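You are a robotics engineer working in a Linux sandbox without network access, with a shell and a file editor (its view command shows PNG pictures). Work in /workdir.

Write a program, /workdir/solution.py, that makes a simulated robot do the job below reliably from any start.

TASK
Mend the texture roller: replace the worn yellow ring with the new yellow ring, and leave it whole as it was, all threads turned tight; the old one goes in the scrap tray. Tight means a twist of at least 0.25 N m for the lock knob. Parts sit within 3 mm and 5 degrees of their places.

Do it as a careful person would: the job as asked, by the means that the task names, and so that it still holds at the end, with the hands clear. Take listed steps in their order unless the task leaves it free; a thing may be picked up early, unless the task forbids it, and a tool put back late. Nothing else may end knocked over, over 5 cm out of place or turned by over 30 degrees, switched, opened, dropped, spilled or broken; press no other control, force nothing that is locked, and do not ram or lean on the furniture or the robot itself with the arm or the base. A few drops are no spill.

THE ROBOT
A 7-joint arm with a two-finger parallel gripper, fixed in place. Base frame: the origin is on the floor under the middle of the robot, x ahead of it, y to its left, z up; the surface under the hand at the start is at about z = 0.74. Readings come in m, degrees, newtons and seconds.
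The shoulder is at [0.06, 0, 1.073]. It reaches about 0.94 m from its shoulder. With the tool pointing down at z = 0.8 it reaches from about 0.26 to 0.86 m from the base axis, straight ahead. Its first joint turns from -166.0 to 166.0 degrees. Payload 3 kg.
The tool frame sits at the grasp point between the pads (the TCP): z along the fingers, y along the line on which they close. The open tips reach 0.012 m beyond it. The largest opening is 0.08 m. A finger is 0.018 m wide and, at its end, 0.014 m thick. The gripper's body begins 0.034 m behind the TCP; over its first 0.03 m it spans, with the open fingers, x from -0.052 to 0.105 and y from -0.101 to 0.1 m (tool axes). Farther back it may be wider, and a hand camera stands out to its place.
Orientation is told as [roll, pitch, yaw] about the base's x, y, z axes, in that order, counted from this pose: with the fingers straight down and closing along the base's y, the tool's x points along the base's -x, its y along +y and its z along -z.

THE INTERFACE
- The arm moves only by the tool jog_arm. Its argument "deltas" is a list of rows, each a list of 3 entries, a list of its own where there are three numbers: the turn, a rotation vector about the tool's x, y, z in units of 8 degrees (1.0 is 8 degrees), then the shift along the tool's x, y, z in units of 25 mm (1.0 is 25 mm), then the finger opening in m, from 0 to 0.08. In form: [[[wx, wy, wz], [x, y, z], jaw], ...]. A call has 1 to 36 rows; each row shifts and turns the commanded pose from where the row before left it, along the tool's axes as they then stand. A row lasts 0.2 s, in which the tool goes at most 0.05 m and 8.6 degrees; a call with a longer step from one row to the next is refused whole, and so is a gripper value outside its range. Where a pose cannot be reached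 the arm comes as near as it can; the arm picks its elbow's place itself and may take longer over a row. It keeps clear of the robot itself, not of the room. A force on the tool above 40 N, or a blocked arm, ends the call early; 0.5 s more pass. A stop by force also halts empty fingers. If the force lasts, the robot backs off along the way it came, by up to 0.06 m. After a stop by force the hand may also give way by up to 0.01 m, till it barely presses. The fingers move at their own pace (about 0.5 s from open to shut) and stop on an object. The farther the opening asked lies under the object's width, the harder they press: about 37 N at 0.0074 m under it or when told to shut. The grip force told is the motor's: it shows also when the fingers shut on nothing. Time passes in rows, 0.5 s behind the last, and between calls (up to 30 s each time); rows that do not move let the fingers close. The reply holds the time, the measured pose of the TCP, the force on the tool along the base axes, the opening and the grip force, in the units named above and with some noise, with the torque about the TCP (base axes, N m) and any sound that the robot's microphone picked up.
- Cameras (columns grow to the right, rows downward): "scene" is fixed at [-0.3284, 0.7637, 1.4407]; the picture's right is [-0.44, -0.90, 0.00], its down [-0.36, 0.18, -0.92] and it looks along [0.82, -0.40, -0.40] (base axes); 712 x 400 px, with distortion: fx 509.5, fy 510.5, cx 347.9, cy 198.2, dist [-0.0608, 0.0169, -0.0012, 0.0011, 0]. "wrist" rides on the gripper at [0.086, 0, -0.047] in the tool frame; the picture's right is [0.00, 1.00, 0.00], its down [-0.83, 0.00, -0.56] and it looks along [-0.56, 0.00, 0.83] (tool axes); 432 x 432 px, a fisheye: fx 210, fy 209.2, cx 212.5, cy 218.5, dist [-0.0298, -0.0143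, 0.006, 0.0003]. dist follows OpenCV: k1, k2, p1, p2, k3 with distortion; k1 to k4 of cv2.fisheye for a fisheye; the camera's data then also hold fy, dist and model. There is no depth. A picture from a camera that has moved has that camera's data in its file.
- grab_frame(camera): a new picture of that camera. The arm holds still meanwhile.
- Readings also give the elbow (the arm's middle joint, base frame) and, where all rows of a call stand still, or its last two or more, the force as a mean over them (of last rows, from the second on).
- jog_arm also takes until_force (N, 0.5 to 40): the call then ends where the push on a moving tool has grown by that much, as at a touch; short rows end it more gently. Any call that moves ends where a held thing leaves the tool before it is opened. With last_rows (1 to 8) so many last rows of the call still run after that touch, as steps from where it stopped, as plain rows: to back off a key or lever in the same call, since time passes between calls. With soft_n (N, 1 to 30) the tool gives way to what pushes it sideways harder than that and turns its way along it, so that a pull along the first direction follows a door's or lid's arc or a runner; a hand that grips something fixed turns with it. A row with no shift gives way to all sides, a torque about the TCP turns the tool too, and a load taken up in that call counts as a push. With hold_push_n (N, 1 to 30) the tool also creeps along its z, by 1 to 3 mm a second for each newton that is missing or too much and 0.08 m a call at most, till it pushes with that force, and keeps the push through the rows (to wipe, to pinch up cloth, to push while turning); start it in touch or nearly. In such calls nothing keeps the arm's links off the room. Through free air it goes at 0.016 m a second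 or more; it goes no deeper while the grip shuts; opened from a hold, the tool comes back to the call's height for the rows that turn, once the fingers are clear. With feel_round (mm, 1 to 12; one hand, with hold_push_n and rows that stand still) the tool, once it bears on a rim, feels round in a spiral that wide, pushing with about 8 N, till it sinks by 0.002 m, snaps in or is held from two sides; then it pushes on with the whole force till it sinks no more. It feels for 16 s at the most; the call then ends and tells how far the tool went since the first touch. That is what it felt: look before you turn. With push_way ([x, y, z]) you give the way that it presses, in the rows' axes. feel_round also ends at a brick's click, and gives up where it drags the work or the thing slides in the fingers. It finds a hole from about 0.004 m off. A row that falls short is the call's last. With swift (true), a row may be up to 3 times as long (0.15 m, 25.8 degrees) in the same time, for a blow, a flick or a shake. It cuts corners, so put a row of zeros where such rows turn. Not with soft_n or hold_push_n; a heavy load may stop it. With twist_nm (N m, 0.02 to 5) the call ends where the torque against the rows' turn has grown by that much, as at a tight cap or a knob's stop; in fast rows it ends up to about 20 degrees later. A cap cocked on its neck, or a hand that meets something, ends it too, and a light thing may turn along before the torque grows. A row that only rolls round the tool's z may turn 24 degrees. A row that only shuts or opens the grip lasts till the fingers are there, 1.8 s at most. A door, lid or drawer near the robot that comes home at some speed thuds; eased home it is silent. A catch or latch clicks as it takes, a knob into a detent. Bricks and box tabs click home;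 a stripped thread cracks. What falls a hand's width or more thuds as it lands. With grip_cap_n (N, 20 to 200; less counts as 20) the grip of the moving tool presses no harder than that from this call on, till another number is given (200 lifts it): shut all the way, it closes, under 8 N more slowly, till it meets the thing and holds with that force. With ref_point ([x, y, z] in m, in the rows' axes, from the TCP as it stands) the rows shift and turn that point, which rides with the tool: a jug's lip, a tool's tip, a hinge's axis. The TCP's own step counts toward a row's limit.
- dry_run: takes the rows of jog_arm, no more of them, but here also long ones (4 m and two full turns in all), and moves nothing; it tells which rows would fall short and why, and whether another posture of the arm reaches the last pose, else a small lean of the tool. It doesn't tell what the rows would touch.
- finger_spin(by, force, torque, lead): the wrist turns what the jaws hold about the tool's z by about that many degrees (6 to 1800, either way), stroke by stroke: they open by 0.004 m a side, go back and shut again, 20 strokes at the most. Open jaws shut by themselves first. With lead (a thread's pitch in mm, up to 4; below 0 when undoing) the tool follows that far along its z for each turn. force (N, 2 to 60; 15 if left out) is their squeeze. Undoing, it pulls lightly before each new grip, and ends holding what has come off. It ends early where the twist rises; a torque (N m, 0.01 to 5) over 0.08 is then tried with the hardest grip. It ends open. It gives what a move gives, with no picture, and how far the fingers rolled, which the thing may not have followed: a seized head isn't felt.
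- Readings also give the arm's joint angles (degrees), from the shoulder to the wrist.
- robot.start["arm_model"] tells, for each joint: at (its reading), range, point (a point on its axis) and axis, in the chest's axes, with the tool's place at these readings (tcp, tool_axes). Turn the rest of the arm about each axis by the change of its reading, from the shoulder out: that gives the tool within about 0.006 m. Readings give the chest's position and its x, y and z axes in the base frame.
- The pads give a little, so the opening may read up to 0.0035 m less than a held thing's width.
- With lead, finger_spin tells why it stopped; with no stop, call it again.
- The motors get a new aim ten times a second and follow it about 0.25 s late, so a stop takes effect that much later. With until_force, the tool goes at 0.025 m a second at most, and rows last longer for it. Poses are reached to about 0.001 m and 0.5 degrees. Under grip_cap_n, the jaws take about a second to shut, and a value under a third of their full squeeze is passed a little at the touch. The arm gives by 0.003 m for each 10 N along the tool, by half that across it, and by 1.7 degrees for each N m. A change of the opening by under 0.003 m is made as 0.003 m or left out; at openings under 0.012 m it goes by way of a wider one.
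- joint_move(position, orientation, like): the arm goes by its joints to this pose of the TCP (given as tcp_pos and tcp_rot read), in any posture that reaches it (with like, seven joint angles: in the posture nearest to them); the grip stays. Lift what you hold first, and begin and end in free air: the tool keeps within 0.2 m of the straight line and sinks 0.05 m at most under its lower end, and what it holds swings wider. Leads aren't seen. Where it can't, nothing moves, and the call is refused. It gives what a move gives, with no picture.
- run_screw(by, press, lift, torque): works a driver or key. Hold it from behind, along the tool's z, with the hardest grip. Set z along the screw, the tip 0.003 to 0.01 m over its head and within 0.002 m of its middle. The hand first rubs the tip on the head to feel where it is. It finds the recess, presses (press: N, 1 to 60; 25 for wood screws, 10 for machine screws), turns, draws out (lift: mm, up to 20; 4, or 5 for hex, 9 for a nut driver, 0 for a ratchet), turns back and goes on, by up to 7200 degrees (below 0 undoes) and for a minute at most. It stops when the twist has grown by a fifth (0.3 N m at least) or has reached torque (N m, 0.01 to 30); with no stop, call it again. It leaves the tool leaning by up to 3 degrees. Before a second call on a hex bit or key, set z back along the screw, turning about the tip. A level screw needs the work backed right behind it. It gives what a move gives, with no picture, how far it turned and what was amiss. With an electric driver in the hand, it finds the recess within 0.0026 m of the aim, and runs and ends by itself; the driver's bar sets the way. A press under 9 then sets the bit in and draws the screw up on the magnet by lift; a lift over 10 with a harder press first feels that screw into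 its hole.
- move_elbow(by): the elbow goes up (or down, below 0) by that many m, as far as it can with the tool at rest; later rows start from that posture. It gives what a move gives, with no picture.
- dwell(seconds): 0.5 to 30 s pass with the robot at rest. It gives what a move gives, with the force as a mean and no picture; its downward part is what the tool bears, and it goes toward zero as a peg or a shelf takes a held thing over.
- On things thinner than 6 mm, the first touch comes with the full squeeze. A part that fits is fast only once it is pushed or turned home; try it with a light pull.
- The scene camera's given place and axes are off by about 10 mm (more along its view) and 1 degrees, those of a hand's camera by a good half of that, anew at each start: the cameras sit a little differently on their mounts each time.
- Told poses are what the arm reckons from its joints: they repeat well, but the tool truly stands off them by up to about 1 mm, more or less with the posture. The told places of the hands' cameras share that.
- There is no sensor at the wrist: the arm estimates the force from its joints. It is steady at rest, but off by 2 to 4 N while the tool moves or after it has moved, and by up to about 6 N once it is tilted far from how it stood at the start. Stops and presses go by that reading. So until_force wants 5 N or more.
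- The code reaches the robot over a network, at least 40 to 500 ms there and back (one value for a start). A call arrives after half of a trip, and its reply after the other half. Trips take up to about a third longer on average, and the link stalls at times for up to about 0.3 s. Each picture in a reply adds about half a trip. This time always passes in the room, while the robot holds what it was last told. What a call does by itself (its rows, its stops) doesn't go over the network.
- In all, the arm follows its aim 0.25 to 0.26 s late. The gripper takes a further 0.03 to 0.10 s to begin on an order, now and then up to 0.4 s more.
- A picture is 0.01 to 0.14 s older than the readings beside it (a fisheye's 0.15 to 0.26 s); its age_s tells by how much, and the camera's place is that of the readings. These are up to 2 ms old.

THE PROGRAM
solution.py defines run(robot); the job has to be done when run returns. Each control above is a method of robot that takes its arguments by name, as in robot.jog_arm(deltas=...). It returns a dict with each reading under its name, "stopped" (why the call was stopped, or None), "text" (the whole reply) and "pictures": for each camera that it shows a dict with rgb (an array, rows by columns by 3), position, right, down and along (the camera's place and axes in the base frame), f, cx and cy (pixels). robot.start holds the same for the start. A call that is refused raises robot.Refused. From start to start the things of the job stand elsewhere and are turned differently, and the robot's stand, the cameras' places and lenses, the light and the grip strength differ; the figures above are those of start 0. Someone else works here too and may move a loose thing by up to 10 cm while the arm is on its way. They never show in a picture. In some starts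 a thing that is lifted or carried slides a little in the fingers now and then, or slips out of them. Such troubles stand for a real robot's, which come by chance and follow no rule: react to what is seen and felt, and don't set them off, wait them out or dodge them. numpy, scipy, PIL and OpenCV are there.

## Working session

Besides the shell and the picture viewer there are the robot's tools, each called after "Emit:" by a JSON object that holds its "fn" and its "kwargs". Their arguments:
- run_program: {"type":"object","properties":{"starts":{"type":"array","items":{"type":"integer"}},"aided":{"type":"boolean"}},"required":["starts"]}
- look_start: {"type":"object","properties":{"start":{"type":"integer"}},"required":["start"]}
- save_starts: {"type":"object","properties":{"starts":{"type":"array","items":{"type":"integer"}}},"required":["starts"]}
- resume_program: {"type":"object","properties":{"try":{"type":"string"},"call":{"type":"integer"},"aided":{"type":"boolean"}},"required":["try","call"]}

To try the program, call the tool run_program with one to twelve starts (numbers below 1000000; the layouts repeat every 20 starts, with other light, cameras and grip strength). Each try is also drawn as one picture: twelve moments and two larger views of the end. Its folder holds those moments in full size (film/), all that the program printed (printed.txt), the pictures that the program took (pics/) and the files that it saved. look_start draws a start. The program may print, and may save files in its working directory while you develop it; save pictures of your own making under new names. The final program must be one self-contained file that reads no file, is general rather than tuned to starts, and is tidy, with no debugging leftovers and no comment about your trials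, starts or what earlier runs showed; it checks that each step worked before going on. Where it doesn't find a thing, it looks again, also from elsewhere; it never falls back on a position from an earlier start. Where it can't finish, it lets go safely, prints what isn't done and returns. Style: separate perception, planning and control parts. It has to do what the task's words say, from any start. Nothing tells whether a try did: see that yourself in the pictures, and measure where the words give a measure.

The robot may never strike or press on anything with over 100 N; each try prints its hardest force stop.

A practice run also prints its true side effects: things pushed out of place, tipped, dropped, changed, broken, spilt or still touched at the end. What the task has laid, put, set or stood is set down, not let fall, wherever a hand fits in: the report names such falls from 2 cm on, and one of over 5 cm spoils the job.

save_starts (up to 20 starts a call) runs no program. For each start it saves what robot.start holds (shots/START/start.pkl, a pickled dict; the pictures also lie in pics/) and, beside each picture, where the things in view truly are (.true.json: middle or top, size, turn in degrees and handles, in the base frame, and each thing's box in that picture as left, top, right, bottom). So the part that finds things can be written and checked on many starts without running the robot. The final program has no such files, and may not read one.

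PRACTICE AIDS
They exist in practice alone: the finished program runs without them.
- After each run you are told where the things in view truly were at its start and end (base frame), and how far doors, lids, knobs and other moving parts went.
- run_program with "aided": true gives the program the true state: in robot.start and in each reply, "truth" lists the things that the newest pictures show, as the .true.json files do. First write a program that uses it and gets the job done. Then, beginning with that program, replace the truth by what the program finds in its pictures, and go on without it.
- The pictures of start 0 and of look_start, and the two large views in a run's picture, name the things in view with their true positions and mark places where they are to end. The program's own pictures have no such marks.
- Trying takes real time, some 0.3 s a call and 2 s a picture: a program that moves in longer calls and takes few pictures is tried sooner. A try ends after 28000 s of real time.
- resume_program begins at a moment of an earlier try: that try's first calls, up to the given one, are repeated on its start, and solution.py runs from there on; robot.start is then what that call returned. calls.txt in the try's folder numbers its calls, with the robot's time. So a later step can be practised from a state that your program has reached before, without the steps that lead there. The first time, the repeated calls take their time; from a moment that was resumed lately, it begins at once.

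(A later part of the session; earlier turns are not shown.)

```bash
cd /workdir && cat src/c_calib.py src/d_find.py
```

```text
def landmarks(view):
    """Pixels and descriptors of the spots that stand out in a picture."""
    grey = np.log(view.rgb.mean(-1) + 10)
    grey = np.uint8(128 + 110 * np.tanh((grey - cv2.GaussianBlur(grey, (0, 0), 12)) / 0.35))
    mask = cv2.erode(np.uint8(view.clear), np.ones((7, 7), np.uint8))
    spots, marks = cv2.SIFT_create(1500, 3, 0.015).detectAndCompute(grey, mask)
    if len(spots) < 2:
        raise Trouble('the hand camera shows nothing')
    return np.array([s.pt for s in spots]) - 0.25, np.sqrt(marks / marks.sum(1, keepdims=True))


def triangulate(a, b, pixels_a, pixels_b):
    """Where the rays of two views meet, by how many pixels they miss, and how far off that is."""
    rays_a, rays_b, base = a.rays(pixels_a), b.rays(pixels_b), b.origin - a.origin
    normal = np.cross(rays_a, rays_b)
    square = (normal * normal).sum(-1) + 1e-12
    far_a, far_b = ((np.cross(base, rays) * normal).sum(-1) / square for rays in (rays_b, rays_a))
    miss = a.focal[0] * (normal @ base) / np.sqrt(square) / np.hypot(far_a, far_b)
    return a.origin + far_a[:, None] * rays_a, miss, np.minimum(far_a, far_b)


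def match_views(views):
    """For each pair of views, the pixels that show the same spots."""
    found, pairs = [landmarks(view) for view in views], []
    for (a, (spots_a, marks_a)), (b, (spots_b, marks_b)) in combinations(zip(views, found), 2):
        unlike = 1 - marks_a @ marks_b.T
        best, (first, second) = unlike.argmin(1), np.sort(unlike, 1)[:, :2].T
        sure = (unlike.argmin(0)[best] == np.arange(len(best))) & (first < 0.7 * second)
        pixels_a, pixels_b = spots_a[sure], spots_b[best[sure]]
        _, miss, far = triangulate(a, b, pixels_a, pixels_b)
        good = (np.abs(miss) < 9) & (far > 0.05) & (far < 0.8) & (apart(pixels_a, pixels_b) > 3)
        pairs.append((a, b, pixels_a[good], pixels_b[good]))
    return pairs


def fingertip_shift(views, mount):
    """How far the open fingertips show from where a mount puts them (camera axes), or None."""
    view = copy(views[-1])
    view.correct(mount)
    view.replace_picture(np.mean([each.rgb for each in views], 0))
    inner, outer = view.opening / 2 + 0.001, view.opening / 2 + 0.009
    corners = np.array([(.0094, inner, .0086), (.0094, outer, .0086), (.0094, outer, -.0055),
                        (-.0094, outer, -.0055), (-.0094, inner, -.0055)])
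    lines = [(a * [1, side, 1], b * [1, side, 1]) for side in (-1, 1)
             for a, b in zip(corners, corners[1:])]
    p, axes = view.tool
    points = p + np.vstack([np.linspace(a, b, 10)[1:-1] for a, b in lines]) @ axes.T
    tangents = np.repeat([unit(b - a) for a, b in lines], 8, 0) @ axes.T

    def score(rows, blur):
        return view.support(points + (rows @ view.told[1].T)[:, None], tangents,
                            np.ones(len(points)), blur)

    shift, support = climb(score, np.zeros(3), [0.002] * 3)
    return shift if support > 0.5 else None


def calibrate(views):
    """The error of the hand camera's mount, and the places of the spots seen in several views.

    The spots give the camera's turn; the fingertips, close by, pin down its place.
    """
    pairs = match_views(views)
    if sum(len(pair[2]) for pair in pairs) < 100:
        raise Trouble('the hand camera sees too little to be calibrated')

    def misses(mount):
        for view in views:
            view.correct(mount)
        return np.concatenate([triangulate(*pair)[1] for pair in pairs])

    def adjust(mount_of, guess):
        for scale in (2.0, 0.4):
            guess = least_squares(lambda x: misses(mount_of(x)), guess, loss='cauchy',
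                                  f_scale=scale, x_scale=0.003).x
        return mount_of(guess)

    mount = adjust(lambda x: x, np.zeros(6))
    shift = fingertip_shift(views, mount)
    if shift is not None:
        tips = (views[0].tool[0] - views[0].told[0]) @ views[0].told[1]
        seen = Rotation.from_rotvec(mount[3:]).inv().apply(tips + shift - mount[:3])
        mount = adjust(lambda x: np.r_[tips - Rotation.from_rotvec(x).apply(seen), x], mount[3:])
    sure = np.abs(misses(mount)) < 0.8
    return mount, np.vstack([triangulate(*pair)[0] for pair in pairs])[sure]


def find_card(spots, roller):
    """The box round the standing card that most of the raised spots lie on, or None."""
    spots = spots[(spots[:, 2] > TABLE + 0.02) & (apart(spots, roller) > 0.08)]
    if len(spots) < 30:
        return None
    trios = spots[np.random.default_rng(2).integers(len(spots), size=(400, 3))]
    normals = unit(np.cross(trios[:, 1] - trios[:, 0], trios[:, 2] - trios[:, 0]))
    near = np.abs(spots @ normals.T - (trios[:, 0] * normals).sum(1)) < 0.005
    on = spots[near[:, np.argmax(near.sum(0) * (np.abs(normals).sum(1) > 0.5))]]
    normal = np.linalg.svd(on - on.mean(0), full_matrices=False)[2][2]
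    if len(on) < 20 or abs(normal[2]) > 0.8:
        return None
    along = unit(np.cross(UP, normal))
    axes = np.stack([along, np.cross(normal, along), normal], 1)
    foot = on.mean(0) + axes[:, 1] * (TABLE - on[:, 2].mean()) / axes[2, 1]
    left, right = np.percentile((on - foot) @ along, [1, 99])
    half = max((right - left) / 2, CARD_WIDTH - (right - left) / 2) + 0.005
    return Block(foot + along * (left + right) / 2 + axes[:, 1] * CARD_HEIGHT / 2, axes,
                 np.array([half, CARD_HEIGHT / 2 + 0.01, 0.004]))



SURE = 0.3                      # the support from which an outline counts as seen
FLAT = 8.0                      # the tilt up to which a part counts as lying flat


@dataclass
class Pose:
    """Where a part is: its middle and the direction of its bore, toward its top."""
    centre: np.ndarray
    axis: np.ndarray

    @property
    def tilt(self):
        return np.degrees(np.arccos(np.clip(self.axis[2], -1, 1)))


def circle(axes, toward, count):
    """Radial and tangent directions round axes, beginning on the side of `toward`."""
    side = unit(np.cross(axes, toward + [1e-7, 2e-7, 0]))[:, None]
    front = np.cross(side, axes[:, None])
    angle = (np.arange(count)[:, None] + 0.5) * 2 * np.pi / count
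    sine, cosine = np.sin(angle), np.cos(angle)
    return cosine * front + sine * side, cosine * side - sine * front


def disc_support(view, kind, centres, axes, blur, count=48, lobe=None):
    """How well the outline of a part shows in a picture, for rows of poses.

    lobe gives for each pose the direction of one of the rim's lobes.
    """
    toward = view.origin - centres
    slant = (unit(toward) * axes).sum(-1, keepdims=True)
    facing = np.where(slant < 0, -axes, axes)
    radial, tangent = circle(facing, toward, count)
    rim, along = kind.rim * radial, tangent
    if lobe is not None:
        angle = kind.lobes * np.arctan2(-tangent @ lobe[..., None], radial @ lobe[..., None])
        rim = rim + 0.0014 * np.cos(angle) * radial
        along = tangent - 0.0014 * kind.lobes / kind.rim * np.sin(angle) * radial
    half = kind.height / 2
    end, near, far = ((centres + height * facing)[:, None] for height in (
        half, half - kind.hub * (slant < 0), kind.hub * (slant >= 0) - half))
    wall_shows = (radial * toward[:, None]).sum(-1) > kind.rim
    length = np.sqrt(1.001 - (tangent * unit(toward)[:, None]).sum(-1) ** 2)
    flanks = [count // 4, 3 * count // 4]
    lines = [(near + rim, along, length * np.where(wall_shows, 0.5, 1)),
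             (far + rim, along, length * wall_shows),
             (end + kind.bore * radial[:, ::2], tangent[:, ::2],
              length[:, ::2] * np.minimum(2 * np.abs(slant), 1)),
             ((near + far) / 2 + rim[:, flanks], np.stack([facing] * 2, 1),
              np.tile(1 - slant ** 2, 2) * count * half / (np.pi * kind.rim))]
    if kind.hub:
        lines.append((end + kind.radius / 2 * radial[:, ::2], tangent[:, ::2],
                      0.7 * length[:, ::2] * (slant < 0.2)))
    return view.support(*(np.concatenate(each, 1) for each in zip(*lines)), blur)


def fit_disc(views, kind, pose, shift, rise=0.0, tilt=0.0):
    """The pose near a given one that suits the pictures best, and its support."""
    sideways = circle(pose.axis[None], np.ones((1, 3)), 4)[0][0, :2]

    def axes_of(rows):
        return unit(pose.axis + rows[..., 3:5] @ sideways)

    def score(rows, blur):
        lobe = level(rows[:, 5])[:, :2] @ sideways if kind.lobes else None
        return np.mean([disc_support(view, kind, rows[:, :3], axes_of(rows), blur, lobe=lobe)
                        for view in views], 0)

    turns = np.arange(3) * 120 / kind.lobes if kind.lobes else [0]
    best, support = max((climb(score, np.r_[pose.centre, 0, 0, turn],
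                               [shift, shift, rise, tilt, tilt, 6 * (kind.lobes > 0)])
                         for turn in turns), key=lambda fit: fit[1])
    return Pose(best[:3], kind.upward(axes_of(best))), support


def colours_at(view, kind, pose):
    """The colours in sight on a part, and those round it."""
    toward = unit(view.origin - pose.centre)
    slant, radial = toward @ pose.axis, circle(pose.axis[None], toward[None], 24)[0]
    if abs(slant) > 0.5:
        radii = kind.bore + np.array([0.35, 0.65])[:, None, None] * (kind.rim - kind.bore)
        surface = np.sign(slant) * kind.height / 2 * pose.axis + radii * radial
    else:
        heights = np.linspace(-0.15, 0.3, 4)[:, None, None] * kind.height
        surface = heights * pose.axis + kind.rim * radial[:, np.arange(-4, 4)]
    halo = (kind.radius + 0.01) * circle(toward[None], np.ones((1, 3)), 24)[0]
    return [rgb[seen] for rgb, seen in (view.sample(pose.centre + at) for at in (surface, halo))]


def looks_like(view, kind, pose):
    """Whether the colours at a pose are those of a sort of part."""
    surface, around = colours_at(view, kind, pose)
    if len(surface) < 16 or len(around) < 6:
        return False
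    hues = {hue: likeness(surface, hue).mean() for hue in HUES}
    red, _, blue = np.median(surface, 0)
    if kind.colour in HUES:
        sheen = {YELLOW: blue < 0.34 * red, WORN: blue > 0.22 * red}.get(kind, True)
        return sheen and hues[kind.colour] > 0.4 and hues[kind.colour] == max(hues.values())
    brightness = np.median(surface.mean(-1)) / (np.median(around.mean(-1)) + 1)
    shade = {'black': brightness < 1.0, 'pale': brightness > 0.8}.get(kind.colour, True)
    return shade and max(hues.values()) < 0.3


def every_axis(kind):
    """Directions, some 20 degrees apart, that the bore of a fallen part may have."""
    axes = []
    for tilt in np.radians(np.arange(0, 181 if kind.hub else 91, 22.5)):
        headings = np.linspace(0, 360, max(round(18 * np.sin(tilt)), 1), endpoint=False)
        axes.extend(np.sin(tilt) * level(headings) + np.cos(tilt) * UP)
    return axes


def busy_places(view, kind, centre, half):
    """The places in a square of the table where a picture shows edges, and the part's hue."""
    step = 0.0035
    places = level_grid(at_height(centre, TABLE), half, step)
    rgb, seen = view.sample(places + kind.height / 2 * UP)
    shade = cv2.GaussianBlur(np.log(np.abs(rgb) + 15), (0, 0), 0.8)
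    slope = np.hypot(*np.gradient(shade, axis=(0, 1))).max(-1)
    window = (int(2 * kind.radius / step) | 1,) * 2
    busy = seen & (cv2.blur(slope, window) > 0.022)
    if kind.colour in HUES:
        busy &= cv2.blur(likeness(rgb, kind.colour), window) > 0.08
    return places[busy]


def resting_guesses(view, kind, places, axes, count=10):
    """The likeliest poses of a part that rests on one of some places, along one of some axes."""
    guesses = []
    for axis in axes if len(places) else []:
        centres = places + kind.clearance(axis) * UP
        scores = np.concatenate([
            disc_support(view, kind, some, np.tile(axis, (len(some), 1)), 1.5, 20)
            for some in np.array_split(centres, len(centres) // 2000 + 1)])
        for _ in range(count // len(axes) + 1):
            best = np.argmax(scores)
            guesses.append((scores[best], Pose(centres[best], axis)))
            scores[apart(centres, centres[best]) < 0.02] = 0
    guesses.sort(key=lambda guess: -guess[0])
    return [pose for score, pose in guesses[:count] if score > 0.08]


def find_stud(view, axis):
    """The spindle's place as the end of its stud shows it, if it does; else as it was given."""
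    radial, tangent = circle(UP[None], np.ones((1, 3)), 32)

    def score(rows, blur):
        return view.support(rows[:, None] + STUD_FACE * radial, tangent, np.ones(32), blur)

    best, support = climb(score, at_height(axis, TABLE + STUD_TOP), [0.0012, 0.0012, 0])
    return at_height(best, TABLE) if support > 0.35 and apart(best, axis) < 0.004 else axis


def fit_rectangle(views, centre, half, shift):
    """The middle, heading and support of a level rectangle that shows near a place."""
    spans = np.linspace(-0.8, 0.8, 14)
    flat = np.array([(side * half[0], s * half[1]) for side in (-1, 1) for s in spans]
                    + [(s * half[0], side * half[1]) for side in (-1, 1) for s in spans])
    runs = np.repeat([90, 0], len(flat) // 2)

    def score(rows, blur):
        turn = rows[:, 3:]
        rim = rows[:, None, :3] + flat[:, :1] * level(turn) + flat[:, 1:] * level(turn + 90)
        return np.mean([view.support(rim, level(turn + runs), np.ones(len(flat)), blur)
                        for view in views], 0)

    best, support = max((climb(score, np.r_[centre, turn], [shift, shift, 0, 8])
                         for turn in range(0, 90 if half[0] == half[1] else 180, 30)),
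                        key=lambda fit: fit[1])
    return best[:3], best[3], support


def find_plate(views, axis):
    """The boxes round the roller's base plate and its lugs; a round one if it is not seen."""
    _, heading, support = fit_rectangle(views, axis + PLATE_HEIGHT * UP, PLATE_HALF, 0.0005)
    if support < 0.17:
        return [Post(axis, LUGS_HALF[0], TABLE + PLATE_HEIGHT)]
    return [Block.standing(axis, heading, np.add(half, 0.0015), PLATE_HEIGHT)
            for half in (PLATE_HALF, LUGS_HALF)]


@dataclass
class Tray:
    centre: np.ndarray
    heading: float

    def walls(self):
        return [Block.standing(self.centre + (TRAY_HALF - 0.002) * level(turn), turn,
                               (0.003, TRAY_HALF), TRAY_HEIGHT)
                for turn in self.heading + np.arange(0, 360, 90)]

    def holds(self, pose):
        inside = np.abs(level(self.heading + np.array([0, 90])) @ (pose.centre - self.centre))
        return inside.max() < TRAY_HALF - 0.01


def find_tray(views, centre, half):
    """The red tray within a square round a place, or None."""
    step = 0.004
    places = level_grid(at_height(centre, TABLE + TRAY_HEIGHT / 2), half + TRAY_HALF, step)
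    samples = [view.sample(places) for view in views]
    red = sum(likeness(rgb, 'red') * seen for rgb, seen in samples) / np.maximum(
        sum(seen for _, seen in samples), 1)
    cover = cv2.blur(np.float32(red), (int(1.9 * TRAY_HALF / step) | 1,) * 2)
    index = np.unravel_index(np.argmax(cover), cover.shape)
    if cover[index] < 0.4:
        return None
    middle, heading, support = fit_rectangle(
        views, at_height(places[index], TABLE + TRAY_HEIGHT), (TRAY_HALF, TRAY_HALF), 0.005)
    return Tray(at_height(middle, TABLE), heading) if support > 0.2 else None


def bare_table(views, centre, half):
    """Places round the roller, with the room that the bare table leaves round each.

    The table is the plain area that joins the roller's foot in most of the pictures.
    """
    step = 0.004
    places = level_grid(at_height(centre, TABLE), half, step)
    near = np.abs(apart(places, centre) - 0.12) < 0.03
    votes, voters = np.zeros((2,) + near.shape)
    for view in views:
        rgb, seen = view.sample(places)
        shade = cv2.GaussianBlur(np.log(np.abs(rgb) + 15), (0, 0), 0.8)
        slope = np.hypot(*np.gradient(shade, axis=(0, 1))).max(-1)
        count, areas = cv2.connectedComponents(np.uint8(seen & (slope < 0.045)), connectivity=4)
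        sizes = np.bincount(areas[near], minlength=count)
        votes += (areas > 0) & (sizes[areas] > 0.1 * near.sum())
        voters += seen
    covered = np.uint8((votes < 2) | (votes < 0.4 * voters))
    _, marks, sizes, _ = cv2.connectedComponentsWithStats(covered)
    bare = np.pad(np.uint8((marks == 0) | (sizes[marks, cv2.CC_STAT_AREA] < 8)), 1)
    return places, cv2.distanceTransform(bare, cv2.DIST_L2, 5)[1:-1, 1:-1] * step


@dataclass(eq=False)
class Part:
    """A part of the roller. Only a loose one has a pose, and that only while it is known."""
    name: str
    kind: Kind
    pose: Pose = None


class Bench:
    """What is known of the table and the things on it, kept up from the pictures."""

    def __init__(self, views, spots, roller):
        over = [v for v in views if v.tool[1][2, 2] < -0.99 and apart(v.tool[0], roller) < 0.05]
        guess = Pose(at_height(roller, TABLE + SEATS[-1] - KNOB.height / 2), UP)
        knob, support = fit_disc(over, KNOB, guess, 0.003, 0.001)
        if support < 0.25:
            raise Trouble('the lock knob is not to be seen on the roller')
        self.axis = at_height(knob.centre, TABLE)
        card = find_card(spots, self.axis)
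        self.fixed = find_plate(views, self.axis) + ([] if card is None else [card])
        self.places, self.room = bare_table(views, self.axis, 0.4)
        self.tray = find_tray(views, self.axis, 0.5)
        self.stack = [Part(name, kind) for name, kind in BUILD]
        self.worn = next(part for part in self.stack if part.kind == WORN)
        self.new = Part('new yellow ring', YELLOW)
        self.wanted = [self.new if part is self.worn else part for part in self.stack]
        self.loose = [self.new]
        for view in views[::-1]:
            if self.find_flat(view, self.new, self.axis, 0.4):
                break

    def seat(self, kind, index):
        """The pose of a part that sits on the spindle at a place in the stack."""
        return Pose(self.axis + (SEATS[index] + kind.height / 2) * UP, UP)

    def others(self, but):
        return [part for part in self.loose if part is not but and part.pose is not None]

    def obstacles(self, but=None):
        stack = [part for part in self.stack if part is not but]
        tops = {part.kind.radius: TABLE + top for part, top in zip(stack, SEATS[1:])}
        tops[SHAFT_RADIUS] = TABLE + STUD_TOP
        things = self.fixed + [Post(self.axis, radius, top) for radius, top in tops.items()]
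        things += [Post(part.pose.centre, part.kind.radius,
                        part.pose.centre[2] + part.kind.clearance(-part.pose.axis))
                   for part in self.others(but)]
        return things + ([] if self.tray is None else self.tray.walls())

    def take_away(self, part):
        """Forget where a part was."""
        for group in (self.stack, self.loose):
            if part in group:
                group.remove(part)
        part.pose = None

    def reserve(self, spot):
        """Keep a spot of the table from being chosen again."""
        self.room[apart(self.places, spot) < 0.015] = 0

    def lies_well(self, part):
        """Whether a loose part lies flat and upright on the table; the worn one also in the tray."""
        pose = part.pose
        return (pose.tilt < FLAT and pose.centre[2] < TABLE + part.kind.height / 2 + 0.007
                and (part is self.worn or not self.tray.holds(pose)))

    def in_sight(self, eye, points, but=None):
        """Which places can be seen from an eye well above them, with nothing known in the way."""
        toward = unit(eye - points)
        rays = np.linspace(points + 0.03 * toward, eye, 30)
        gaps = [thing.distance(rays).min(0) for thing in self.obstacles(but)]
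        return (toward[..., 2] > 0.45) & (np.min(gaps, 0) > 0.003)

    def spot_part(self, view, part, centre, half, anyhow=False):
        """Poses, the best first, at which a picture shows a part within a square of the table.

        The part is taken to lie flat, or else anyhow, on the spindle too.
        """
        kind = part.kind
        places = busy_places(view, kind, centre, half)
        places = places[self.is_unclaimed(places + kind.height / 2 * UP, part)]
        places = places[self.in_sight(view.origin, places + kind.height * UP, part)]
        guesses = resting_guesses(view, kind, places, every_axis(kind) if anyhow else [UP])
        if anyhow and np.abs(self.axis - centre)[:2].max() < half:
            guesses += [Pose(self.axis + (height + kind.height / 2) * UP, UP)
                        for height in np.arange(SEATS[len(self.stack)], STUD_TOP + 0.01, 0.014)]
        fits = [fit_disc([view], kind, guess, 0.002, 0.002 * anyhow, 0.1 * anyhow)
                for guess in guesses]
        return [pose for pose, support in sorted(fits, key=lambda fit: -fit[1])
                if support > SURE and looks_like(view, kind, pose)
                and self.is_unclaimed(pose.centre, part)]

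    def is_unclaimed(self, middles, part):
        """Which places for a part's middle are clear of the stack and the other known parts."""
        clear = (apart(middles, self.axis) > 0.025) | (middles[..., 2] > TABLE + SEATS[len(self.stack)])
        for other in self.others(part):
            clear = clear & (np.linalg.norm(middles - other.pose.centre, axis=-1) > 0.012)
        return clear

    def find_flat(self, view, part, centre, half):
        """Search a square of the table for a part that lies flat; return whether it is there."""
        poses = self.spot_part(view, part, centre, half)
        if poses:
            part.pose = poses[0]
        return bool(poses)

    def pin_down(self, views, part, guess):
        """Measure a part, however it lies, in pictures from several sides; return if it is there."""
        kind, guesses = part.kind, [guess]
        for view in views:
            under = guess.centre + (view.origin - guess.centre) * (
                TABLE + kind.height / 2 - guess.centre[2]) / (view.origin - guess.centre)[2]
            places = level_grid(at_height(under, TABLE), 0.02, 0.004).reshape(-1, 3)
            guesses += resting_guesses(view, kind, places, every_axis(kind), 3)
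        if kind.hub:
            guesses += [Pose(each.centre, -each.axis) for each in guesses[:3]]
        pose, support = max((fit_disc(views, kind, each, 0.003, 0.005, 0.12) for each in guesses),
                            key=lambda fit: fit[1])
        if (support < SURE or 2 * sum(looks_like(view, kind, pose) for view in views) < len(views)
                or pose.centre[2] < TABLE + kind.clearance(pose.axis) - 0.006
                or not self.is_unclaimed(pose.centre, part)):
            return False
        if abs(pose.axis[2]) > np.cos(np.radians(FLAT)):
            pose.axis = np.sign(pose.axis[2]) * UP
        lowest = TABLE + kind.clearance(pose.axis)
        if pose.centre[2] < lowest + 0.002:
            pose.centre[2] = lowest
        part.pose = pose
        return True

    def confirm(self, view, part):
        """Whether a picture shows a loose part where it is thought to be; if so, measure it anew."""
        pose, support = fit_disc([view], part.kind, part.pose, 0.002)
        if support < SURE or not looks_like(view, part.kind, pose):
            return False
        if unit(view.origin - pose.centre)[2] > 0.7:
            part.pose = pose
        return True

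    def refresh(self, view, but=None):
        """Follow the loose things that somebody has moved."""
        for part in self.others(but):
            centre = part.pose.centre
            if (part.pose.tilt < FLAT and view.sample(centre[None, None])[1].all()
                    and self.in_sight(view.origin, centre, part) and not self.confirm(view, part)):
                self.find_flat(view, part, centre, 0.13)

    def knob_is_home(self, views):
        """Whether pictures from several sides show the knob level and all the way down."""
        seat = self.seat(KNOB, len(BUILD) - 1)
        pose, support = fit_disc(views, KNOB, seat, 0.001, 0.003)
        return support > 0.2 and pose.centre[2] < seat.centre[2] + 0.003
```

```bash
cd /workdir && cat src/e_plan.py src/f_choose.py src/g_arm.py
```

```text
# ======================================================================================
# Planning
# ======================================================================================

def chain(a, b, radius, count):
    """Balls (x, y, z, radius) in a row."""
    return np.c_[np.linspace(a, b, count), np.full(count, radius)]


def prism(outline, half_y, step):
    """Surface points (x, y, z, 0) of an x-z outline that is drawn out along y."""
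    outline = np.array(outline, float)
    rim = np.vstack([np.linspace(a, b, int(np.linalg.norm(b - a) / step) + 1, endpoint=False)
                     for a, b in zip(outline, np.roll(outline, -1, 0))])
    inner = (rim + rim.mean(0))[::2] / 2
    slices = np.linspace(-half_y, half_y, 2 * int(half_y / step) + 3)
    return np.array([(x, y, z, 0) for y in slices for x, z in rim]
                    + [(x, y, z, 0) for y in (-half_y, half_y) for x, z in inner])


# The arm's outline: the hand in tool axes, the wrist and forearm from the wrist's centre.
HAND = np.vstack([
    prism([(-.018, -.035), (.018, -.035), (.031, -.085), (.029, -.104), (-.029, -.104),
           (-.031, -.085)], .102, .017),
    prism([(-.052, -.042), (-.029, -.042), (-.029, -.085), (-.052, -.085)], .022, .022),
    prism([(.108, -.065), (.083, -.084), (.071, -.064), (.095, -.044)], .016, .017),
    chain((.03, 0, -.09), (.08, 0, -.072), .007, 5),
    chain((0, 0, -.125), (0, 0, -.16), .046, 2),
    chain((-.013, -.068, -.122), (.013, -.068, -.122), .024, 2),
    chain((0, .05, -.113), (0, .092, -.113), .018, 3)])
WRIST = np.vstack([chain((.088, 0, .03), (.088, 0, -.055), .048, 4),
                   chain((0, -.01, 0), (.044, -.01, 0), .05, 2)])
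FOREARM = np.vstack([chain((0, .03, 0), (0, .08, 0), .056, 3),
                     chain((0, .09, -.05), (0, .075, -.15), .037, 4),
                     chain((0, .045, -.18), (0, 0, -.23), .058, 2),
                     chain((0, 0, -.28), (0, 0, -.34), .065, 2)])
FINGER_BALLS = 6


def least_step(slopes, error):
    """The smallest joint steps that make up for errors of the tool's pose."""
    damped = np.swapaxes(slopes, 1, 2) @ slopes + 1e-5 * np.eye(6)
    return (slopes @ np.linalg.solve(damped, error[..., None]))[..., 0]


class Kinematics:
    """The arm's model. Joint angles are in radians, one posture to a row."""

    def __init__(self, start):
        model, chest = start['arm_model'], np.array(start['chest position'])
        self.at, self.limits = np.radians(model['at']), np.radians(model['range'])
        self.points, self.axes = np.array(model['point']) + chest, unit(model['axis'])
        self.tcp = np.array(model['tcp']) + chest
        self.tool = Rotation.from_matrix(np.array(model['tool_axes']).T).as_matrix()
        self.shoulder = self.points[0]
        self.crosses = [np.cross(np.eye(3), axis) for axis in self.axes]

    def forward(self, q):
        """The tool's place and axes, and a point on and the direction of each joint's axis."""
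        turn, shift = np.tile(np.eye(3), (len(q), 1, 1)), np.zeros((len(q), 3))
        points, axes = np.empty((2, len(q), 7, 3))
        for i, cross in enumerate(self.crosses):
            points[:, i], axes[:, i] = turn @ self.points[i] + shift, turn @ self.axes[i]
            a = (q[:, i] - self.at[i])[:, None, None]
            turn = turn @ (np.eye(3) + np.sin(a) * cross + (1 - np.cos(a)) * (cross @ cross))
            shift = points[:, i] - turn @ self.points[i]
        return turn @ self.tcp + shift, turn @ self.tool, points, axes

    def solve(self, q, p, axes, rounds=50):
        """Postures near q with the tool at the given poses, and which of them get there."""
        q, p = np.array(q), np.broadcast_to(p, (len(q), 3))
        axes, todo = np.broadcast_to(axes, (len(q), 3, 3)), np.arange(len(q))
        for _ in range(rounds):
            at, has, points, directions = self.forward(q[todo])
            error = np.c_[p[todo] - at, turn_between(has, axes[todo])]
            off = np.linalg.norm(error, axis=1) > 1e-4
            slopes = np.concatenate([np.cross(directions, at[:, None] - points), directions], 2)[off]
            todo = todo[off]
            if not len(todo):
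                break
            step = least_step(slopes, error[off])
            barred = np.where(step < 0, q[todo] <= self.limits[:, 0], q[todo] >= self.limits[:, 1])
            if barred.any():
                step = least_step(slopes * ~barred[..., None], error[off])
            step /= np.maximum(1, np.abs(step).max(1, keepdims=True) / 0.3)
            q[todo] = np.clip(q[todo] + step, *self.limits.T)
        return q, ~np.isin(np.arange(len(q)), todo)

    def follow(self, q, p, axes):
        """The postures that the arm takes from q on a straight way to a pose, or None."""
        at, has = self.forward(q[None])[:2]
        postures = [q[None]]
        for pose in straight_way((at[0], has[0]), (p, axes), 0.015, 4):
            posture, reached = self.solve(postures[-1], *pose, rounds=8)
            if not reached[0]:
                return None
            postures.append(posture)
        return np.vstack(postures)

    def seeds(self, p, axes, swing):
        """Rough postures for poses, with the elbow swung aside by an angle."""
        bearing = heading_of(p - self.shoulder)
        q = np.tile([0.0, 35, swing, 85, 0, 50, 0], (len(p), 1))
        q[:, 0] = bearing - 0.7 * swing
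        q[:, 6] = wrap(bearing - hand_heading(axes) + 225) - 45
        return np.clip(np.radians(q), *self.limits.T)

    def body(self, q, opening):
        """Centres and radii of the balls that outline the fingers, hand and forearm."""
        p, tool, points, axes = self.forward(q)
        sixth = axes[:, 5]
        wrist = np.stack([np.cross(axes[:, 6], sixth), sixth, axes[:, 6]], 2)
        forearm = np.stack([np.cross(sixth, axes[:, 4]), sixth, axes[:, 4]], 2)
        fingers = np.vstack([chain((0, side * (opening / 2 + .008), .004),
                                   (0, side * (opening / 2 + .016), -.028), .01, FINGER_BALLS // 2)
                             for side in (-1, 1)])
        links = ((p, tool, fingers), (p, tool, HAND), (points[:, 5], wrist, WRIST),
                 (points[:, 5], forearm, FOREARM))
        return (np.concatenate([origin[:, None] + balls[:, :3] @ np.swapaxes(frame, 1, 2)
                                for origin, frame, balls in links], 1),
                np.concatenate([balls[:, 3] for _, _, balls in links]))


@dataclass
class Reach:
    """A planned pose of the tool, with the posture there and at the hover height over it."""
    p: np.ndarray
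    choice: np.ndarray          # heading, lean and whatever else was chosen
    joints: np.ndarray
    hover_joints: np.ndarray
    cost: float
    obstacles: list
    opening: float

    @property
    def hover(self):
        return at_height(self.p, max(self.p[2], HOVER))

    @property
    def axes(self):
        return hand_axes(*self.choice[:2])


HOVER = TABLE + 0.2             # a held part clears the whole roller at this height of the TCP
BERTH, LEAST_GAP = 0.035, 0.002


class Planner:
    """Chooses postures and ways that keep within the joints' ranges and clear of obstacles."""

    def __init__(self, kinematics):
        self.arm = kinematics
        self.random = np.random.default_rng(0)
        self.shunned = []                   # postures in which something went wrong
        self.ranges = np.degrees(kinematics.limits)
        self.ranges[3] = 29, 160            # the elbow neither stretched nor folded
        self.ranges[5, 0] = 2               # the wrist not stretched

    def strain(self, q, obstacles, opening):
        """What postures cost for being awkward or near obstacles; 100 or more is not allowed."""
        angles = np.degrees(q)
        room = np.minimum(angles - self.ranges[:, 0], self.ranges[:, 1] - angles)
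        return ((np.clip(1 - room / 18, 0, None) ** 2).sum(1) + 100 * (room.min(1) < 2.5)
                + (angles[:, 2] / 85) ** 2 + self.crowding(q, obstacles, opening))

    def crowding(self, q, obstacles, opening):
        centres, radii = self.arm.body(q, opening)
        height = (centres[..., 2] - radii)[:, FINGER_BALLS:].min(1) - TABLE
        cost = np.clip(1 - height / 0.008, 0, None) + 100 * (height < LEAST_GAP)
        for obstacle in obstacles:
            gap = (obstacle.distance(centres) - radii).min(1)
            cost += 2 * np.clip(1 - gap / BERTH, 0, None) ** 2 + 100 * (gap < LEAST_GAP)
        return cost

    def reach(self, joints, choices, place, wish, obstacles, opening, spread=None):
        """The best reachable choice, or None.

        A choice is a row that begins with heading and lean; place(choices) gives the TCP for
        each and wish(choices) a cost. With spread, good choices are also varied by that much.
        """
        choices = np.array(choices, float)
        p, axes = place(choices), hand_axes(*choices.T[:2])
        seeds = np.vstack([np.tile(joints, (len(p), 1))]
                          + [self.arm.seeds(p, axes, swing) for swing in (-45, 0, 45)])
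        bounds = np.r_[-np.inf, choices.min(0)[1:]], np.r_[np.inf, choices.max(0)[1:]]
        choices, kept = np.tile(choices, (4, 1)), np.empty((0, 8 + choices.shape[1]))
        for _ in range(1 if spread is None else 7):
            q, reached = self.arm.solve(seeds, place(choices), hand_axes(*choices.T[:2]))
            q, choices = q[reached], choices[reached]
            if len(q):
                cost = (self.strain(q, obstacles, opening) + wish(choices)
                        + 0.25 * np.linalg.norm(q - joints, axis=1)
                        + sum(2 * (np.abs(q - bad).max(1) < 0.4) for bad in self.shunned))
                kept = np.vstack([kept, np.c_[cost, q, choices]])
                kept = kept[np.argsort(kept[:, 0])[:40]]
            if spread is None or not len(kept):
                break
            parents = np.repeat(kept, 8, 0)
            seeds = self.random.normal(parents[:, 1:8], 0.25)
            choices = np.clip(self.random.normal(parents[:, 8:], spread), *bounds)
        for row in kept[kept[:, 0] < 100]:
            q, choice = row[1:8], row[8:]
            p = place(choice[None])[0]
            way = self.arm.follow(q, at_height(p, max(p[2], HOVER)), hand_axes(*choice[:2]))
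            if self.is_free(way, obstacles, opening):
                return Reach(p, choice, q, way[-1], row[0], obstacles, opening)
        return None

    def is_free(self, way, obstacles, opening):
        return way is not None and self.crowding(way, obstacles, opening).max() < 100

    def straight_is_good(self, joints, goal):
        """Whether going straight to the hover pose over a goal, and down, is free and easy."""
        across = self.arm.follow(joints, goal.hover, goal.axes)
        down = None if across is None else self.arm.follow(across[-1], goal.p, goal.axes)
        if down is None:
            return False
        strain = self.strain(np.vstack([across[1:], down, goal.joints]), goal.obstacles, goal.opening)
        return strain[:-1].max() < 100 and strain[-2] < strain[-1] + 0.3

    def swing(self, joints, goal):
        """Two postures with the fingers down, over the present one and over a goal, between
        which the joints can turn freely; or None."""
        obstacles, opening = goal.obstacles, goal.opening
        ends = np.array([joints, goal.hover_joints])
        places, axes = self.arm.forward(ends)[:2]
        upright = hand_axes(hand_heading(axes), np.zeros(2))
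        radius = apart(places, self.arm.shoulder)[:, None]
        outward = (places - self.arm.shoulder) * [1, 1, 0] / radius
        for farthest, height in product((0.75, 0.65, 0.55), HOVER + np.array([0.04, 0.1, 0.18])):
            vias = places + outward * (np.clip(radius, 0.45, farthest) - radius)
            vias[:, 2] = np.maximum(vias[:, 2], height)
            ways = [self.arm.follow(*each) for each in zip(ends, vias, upright)]
            if all(self.is_free(way, obstacles, opening) for way in ways):
                centres, radii = self.arm.body(np.linspace(ways[0][-1], ways[1][-1], 40), opening)
                if (centres[..., 2] - radii).min() > TABLE + 0.1 and all(
                        (thing.distance(centres) - radii).min() > 0.04 for thing in obstacles):
                    return ways[0][-1], ways[1][-1]
        return None


LEAN = 46.0                     # leant this far, the hand reaches past the spindle to any ring
LEAN_RANGE = -30.0, 50.0        # the leans at which the hand can come down to the table
HEADINGS = np.arange(-180.0, 180, 15)


def level_lean(kind, axis):
    """The hand's lean at which a part is upright, from its bore's direction in the tool's axes."""
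    lean = np.degrees(np.arctan2(axis[..., 0], -axis[..., 2]))
    return lean if kind.hub else (lean + 80) % 180 - 80


def overreach(lean):
    return np.abs(lean - np.clip(lean, *LEAN_RANGE))


def tips_depth(axes):
    """How far the fingers reach down under the TCP."""
    return 0.012 * np.abs(axes[..., 2, 2]) + 0.009 * np.abs(axes[..., 2, 0])


@dataclass
class Hold:
    """A part in the hand: its middle and bore in the tool's axes."""
    part: Part
    offset: np.ndarray
    axis: np.ndarray

    @classmethod
    def of(cls, part, pose, p, axes):
        return cls(part, (pose.centre - p) @ axes, pose.axis @ axes)

    def pose(self, p, axes):
        return Pose(p + axes @ self.offset, self.part.kind.upward(axes @ self.axis))

    @property
    def level_lean(self):
        return level_lean(self.part.kind, self.axis)

    def resting(self, spots, axes):
        """Where the TCP is when the part, or else a fingertip, touches down on a place."""
        p = spots + self.part.kind.clearance(axes @ self.axis)[..., None] * UP - axes @ self.offset
        p[..., 2] = np.maximum(p[..., 2], spots[..., 2] + tips_depth(axes))
        return p


def opening_for(kind, spare=0.014):
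    return min(0.08, 2 * kind.radius + spare)


def grip_point(kind, pose, axes):
    """Where the TCP goes to take a part across its middle, clear of what the part lies on."""
    p = pose.centre - 0.004 * axes[..., 2]
    if abs(pose.tilt - 90) > 90 - FLAT:
        p[..., 2] = (pose.centre[..., 2] - kind.height / 2 + tips_depth(axes)
                     + (0.004 if kind.height > 0.015 else 0.0015))
    else:
        p[..., 2] = np.maximum(p[..., 2], TABLE + tips_depth(axes) + 0.002)
    return p


def combine(*options):
    """All rows that take one entry from each of the options."""
    return np.array([np.hstack(row) for row in product(*options)])


class Tactics:
    """Chooses where and how parts are taken and set down."""

    def __init__(self, planner, bench):
        self.planner, self.bench = planner, bench

    def grip(self, joints, part, pose, lean):
        """How to take a flat part with a given lean, or None."""
        return self.planner.reach(
            joints, combine(HEADINGS, [lean]),
            lambda rows: grip_point(part.kind, pose, hand_axes(*rows.T)), lambda rows: 0,
            self.bench.obstacles(part), opening_for(part.kind, 0.024))

    def any_grip(self, joints, part):
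        """How to take a loose part, however it lies, so that it can best be righted; or None.

        Where there is little room, the fingers open less and take the part nearer their tips.
        """
        kind, pose = part.kind, part.pose
        most = 0.006 if kind.height > 0.015 or pose.tilt > FLAT else 0.0

        def place(rows):
            axes = hand_axes(*rows.T[:2])
            return grip_point(kind, pose, axes) - rows[:, 2:] * axes[..., 2]

        def wish(rows):
            axis = pose.axis @ hand_axes(*rows.T[:2])
            askew = np.degrees(np.arcsin(np.minimum(np.abs(axis[:, 1]), 1)))
            return (0.15 * overreach(level_lean(kind, axis)) + (askew / 5) ** 2
                    + 100 * (askew > 15) + 200 * rows[:, 2])

        choices = combine(heading_of(pose.axis) + HEADINGS, np.linspace(*LEAN_RANGE, 6), {0, most})
        goals = (self.planner.reach(joints, choices, place, wish, self.bench.obstacles(part),
                                    opening_for(kind, spare), spread=[5, 3, 0.001])
                 for spare in (0.024, 0.01))
        return next(filter(None, goals), None)

    def spot(self, joints, part, lean):
        """A free place on the table from which a part can well be taken with a lean, or None."""
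        bench = self.bench
        spots, room = bench.places[::6, ::6].reshape(-1, 3), bench.room[::6, ::6].ravel()
        good = ((room > 0.05) & (np.abs(apart(spots, bench.axis) - 0.21) < 0.09)
                & (apart(spots, bench.tray.centre) > 0.16))
        for other in bench.others(part):
            good &= apart(spots, other.pose.centre) > (0.12 if other is bench.new else 0.095)
        if not good.any():
            return None
        heading = hand_heading(self.planner.arm.forward(joints[None])[1][0])
        goal = self.planner.reach(
            joints, combine(heading + np.arange(-90, 91, 45), [lean], np.c_[spots, room][good]),
            lambda rows: grip_point(part.kind, Pose(rows[:, 2:5] + part.kind.height / 2 * UP, UP),
                                    hand_axes(*rows.T[:2])),
            lambda rows: 2 * apart(rows[:, 2:], bench.axis) + 6 * np.maximum(0.11 - rows[:, 5], 0),
            bench.obstacles(part), opening_for(part.kind, 0.024))
        return None if goal is None else goal.choice[2:5]

    def carry(self, joints, hold, spot):
        """How to set the held part on a place, or None.

        It is set upright if the hand can lean nearly that far, else on its edge.
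        """
        best = hold.level_lean
        if overreach(best) > 35:
            best -= 90 * np.sign(best)
        leans = {np.clip(best, LEAN_RANGE[0] + less, LEAN_RANGE[1] - less / 2) for less in (0, 5, 10)}
        heading = hand_heading(self.planner.arm.forward(joints[None])[1][0])
        return self.planner.reach(
            joints, combine(heading + HEADINGS, leans),
            lambda rows: hold.resting(spot, hand_axes(*rows.T)),
            lambda rows: 0.15 * np.abs(rows[:, 1] - best),
            self.bench.obstacles(), opening_for(hold.part.kind))

# ======================================================================================
# Control
# ======================================================================================

class Dropped(Trouble):
    """The held part has left the fingers."""


class Arm:
    """The robot's controls in terms of poses in the base frame."""

    def __init__(self, robot):
        self.robot, self.reading = robot, robot.start
        self.kinematics = Kinematics(robot.start)
        self.aim = self.p, self.axes    # the pose that the motors are told to hold
        self.jaw = min(self.width, 0.08)
        self.holding = False
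        self.camera_error = np.zeros(6)
        origin, axes = View(robot.start['pictures']['wrist']).told
        self.camera_on_tool = self.axes.T @ (origin - self.p), self.axes.T @ axes

    @property
    def p(self):
        return np.array(self.reading['tcp_pos'], float)

    @property
    def axes(self):
        return axes_from_reading(self.reading['tcp_rot'])

    @property
    def joints(self):
        return np.radians(self.reading['joint angles'])

    @property
    def width(self):
        return self.reading['width']

    def call(self, control, **arguments):
        """Use a control; return why it stopped early, if it did."""
        try:
            self.reading = getattr(self.robot, control)(**arguments)
        except self.robot.Refused as refusal:
            self.aim = self.p, self.axes
            raise Trouble(f'{control} was refused: {refusal}') from None
        stopped = self.reading['stopped']
        if stopped or np.linalg.norm(self.p - self.aim[0]) > 0.004:
            self.aim = self.p, self.axes
        if self.holding and (self.width < 0.025 or 'left the tool' in (stopped or '')):
            self.holding = False
            raise Dropped('the part has left the fingers')
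        return stopped

    def jog(self, p, axes=None, step=0.03, **options):
        """Go straight to a pose; return why the move stopped early, if it did."""
        way = straight_way(self.aim, (p, self.aim[1] if axes is None else axes), step, 7)
        for first in range(0, len(way), 36):
            rows = []
            for pose in way[first:first + 36]:
                before, frame = self.aim
                rows.append([(np.degrees(turn_between(frame, pose[1])) @ frame / 8).tolist(),
                             ((pose[0] - before) @ frame / 0.025).tolist(), self.jaw])
                self.aim = pose
            stopped = self.call('jog_arm', deltas=rows, **options)
            if stopped:
                return stopped
        return None

    def go(self, p, axes=None, step=0.03):
        """Go straight to a pose through free air."""
        if self.jog(p, axes, step) or np.linalg.norm(self.p - p) > 0.005:
            raise Trouble('the hand did not get to its place')

    def feel(self, p, step, force=6):
        """Go toward a place until the hand touches something; return whether it did."""
        return self.jog(p, step=step, until_force=force) is not None

    def settle(self, p, axes):
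        """Nudge the hand until it reads as being at a pose close by."""
        for gain in (1, 0.5, 0.5):
            shift, turn = p - self.p, turn_between(self.axes, axes)
            if np.linalg.norm(shift) < 0.0008 and angle_of(turn) < 0.6:
                return
            self.jog(self.aim[0] + gain * shift,
                     Rotation.from_rotvec(gain * turn).as_matrix() @ self.aim[1])

    def swing_to(self, joints):
        """Go by the joints to a posture."""
        p, axes = (each[0] for each in self.kinematics.forward(joints[None])[:2])
        stopped = self.call('joint_move', position=p.tolist(), like=np.degrees(joints).tolist(),
                            orientation=reading_from_axes(axes).tolist())
        self.aim = self.p, self.axes
        if stopped or np.linalg.norm(self.p - p) > 0.005:
            raise Trouble('the arm did not get to its posture')

    def feel_round(self):
        """Press the held part down and feel round for the way in."""
        self.call('jog_arm', deltas=[[[0, 0, 0], [0, 0, 0], self.jaw]] * 4, feel_round=4,
                  hold_push_n=8, push_way=(-UP @ self.axes).tolist())
        self.aim = self.p, self.axes

    def spin(self, turns, torque):
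        """Screw what is between the fingers down or up; return why that stopped early, or ''."""
        self.holding = False
        stopped = self.call('finger_spin', by=360 * turns, lead=float(np.sign(turns)) * PITCH_MM,
                            force=25, torque=torque)
        self.aim, self.jaw = (self.p, self.axes), min(self.width, 0.08)
        return stopped or ''

    def set_jaw(self, opening, **options):
        self.jaw, self.holding = opening, False
        self.call('jog_arm', deltas=[[[0, 0, 0], [0, 0, 0], opening]], **options)

    def picture(self, camera='wrist'):
        self.call('dwell', seconds=0.5)
        return self.view_of(self.robot.grab_frame(camera=camera), camera)

    def view_of(self, reply, camera):
        if camera != 'wrist':
            return View(reply['pictures'][camera])
        view = View(reply['pictures'][camera], self.camera_on_tool, self.width)
        view.correct(self.camera_error)
        view.mask_hand()
        return view
```

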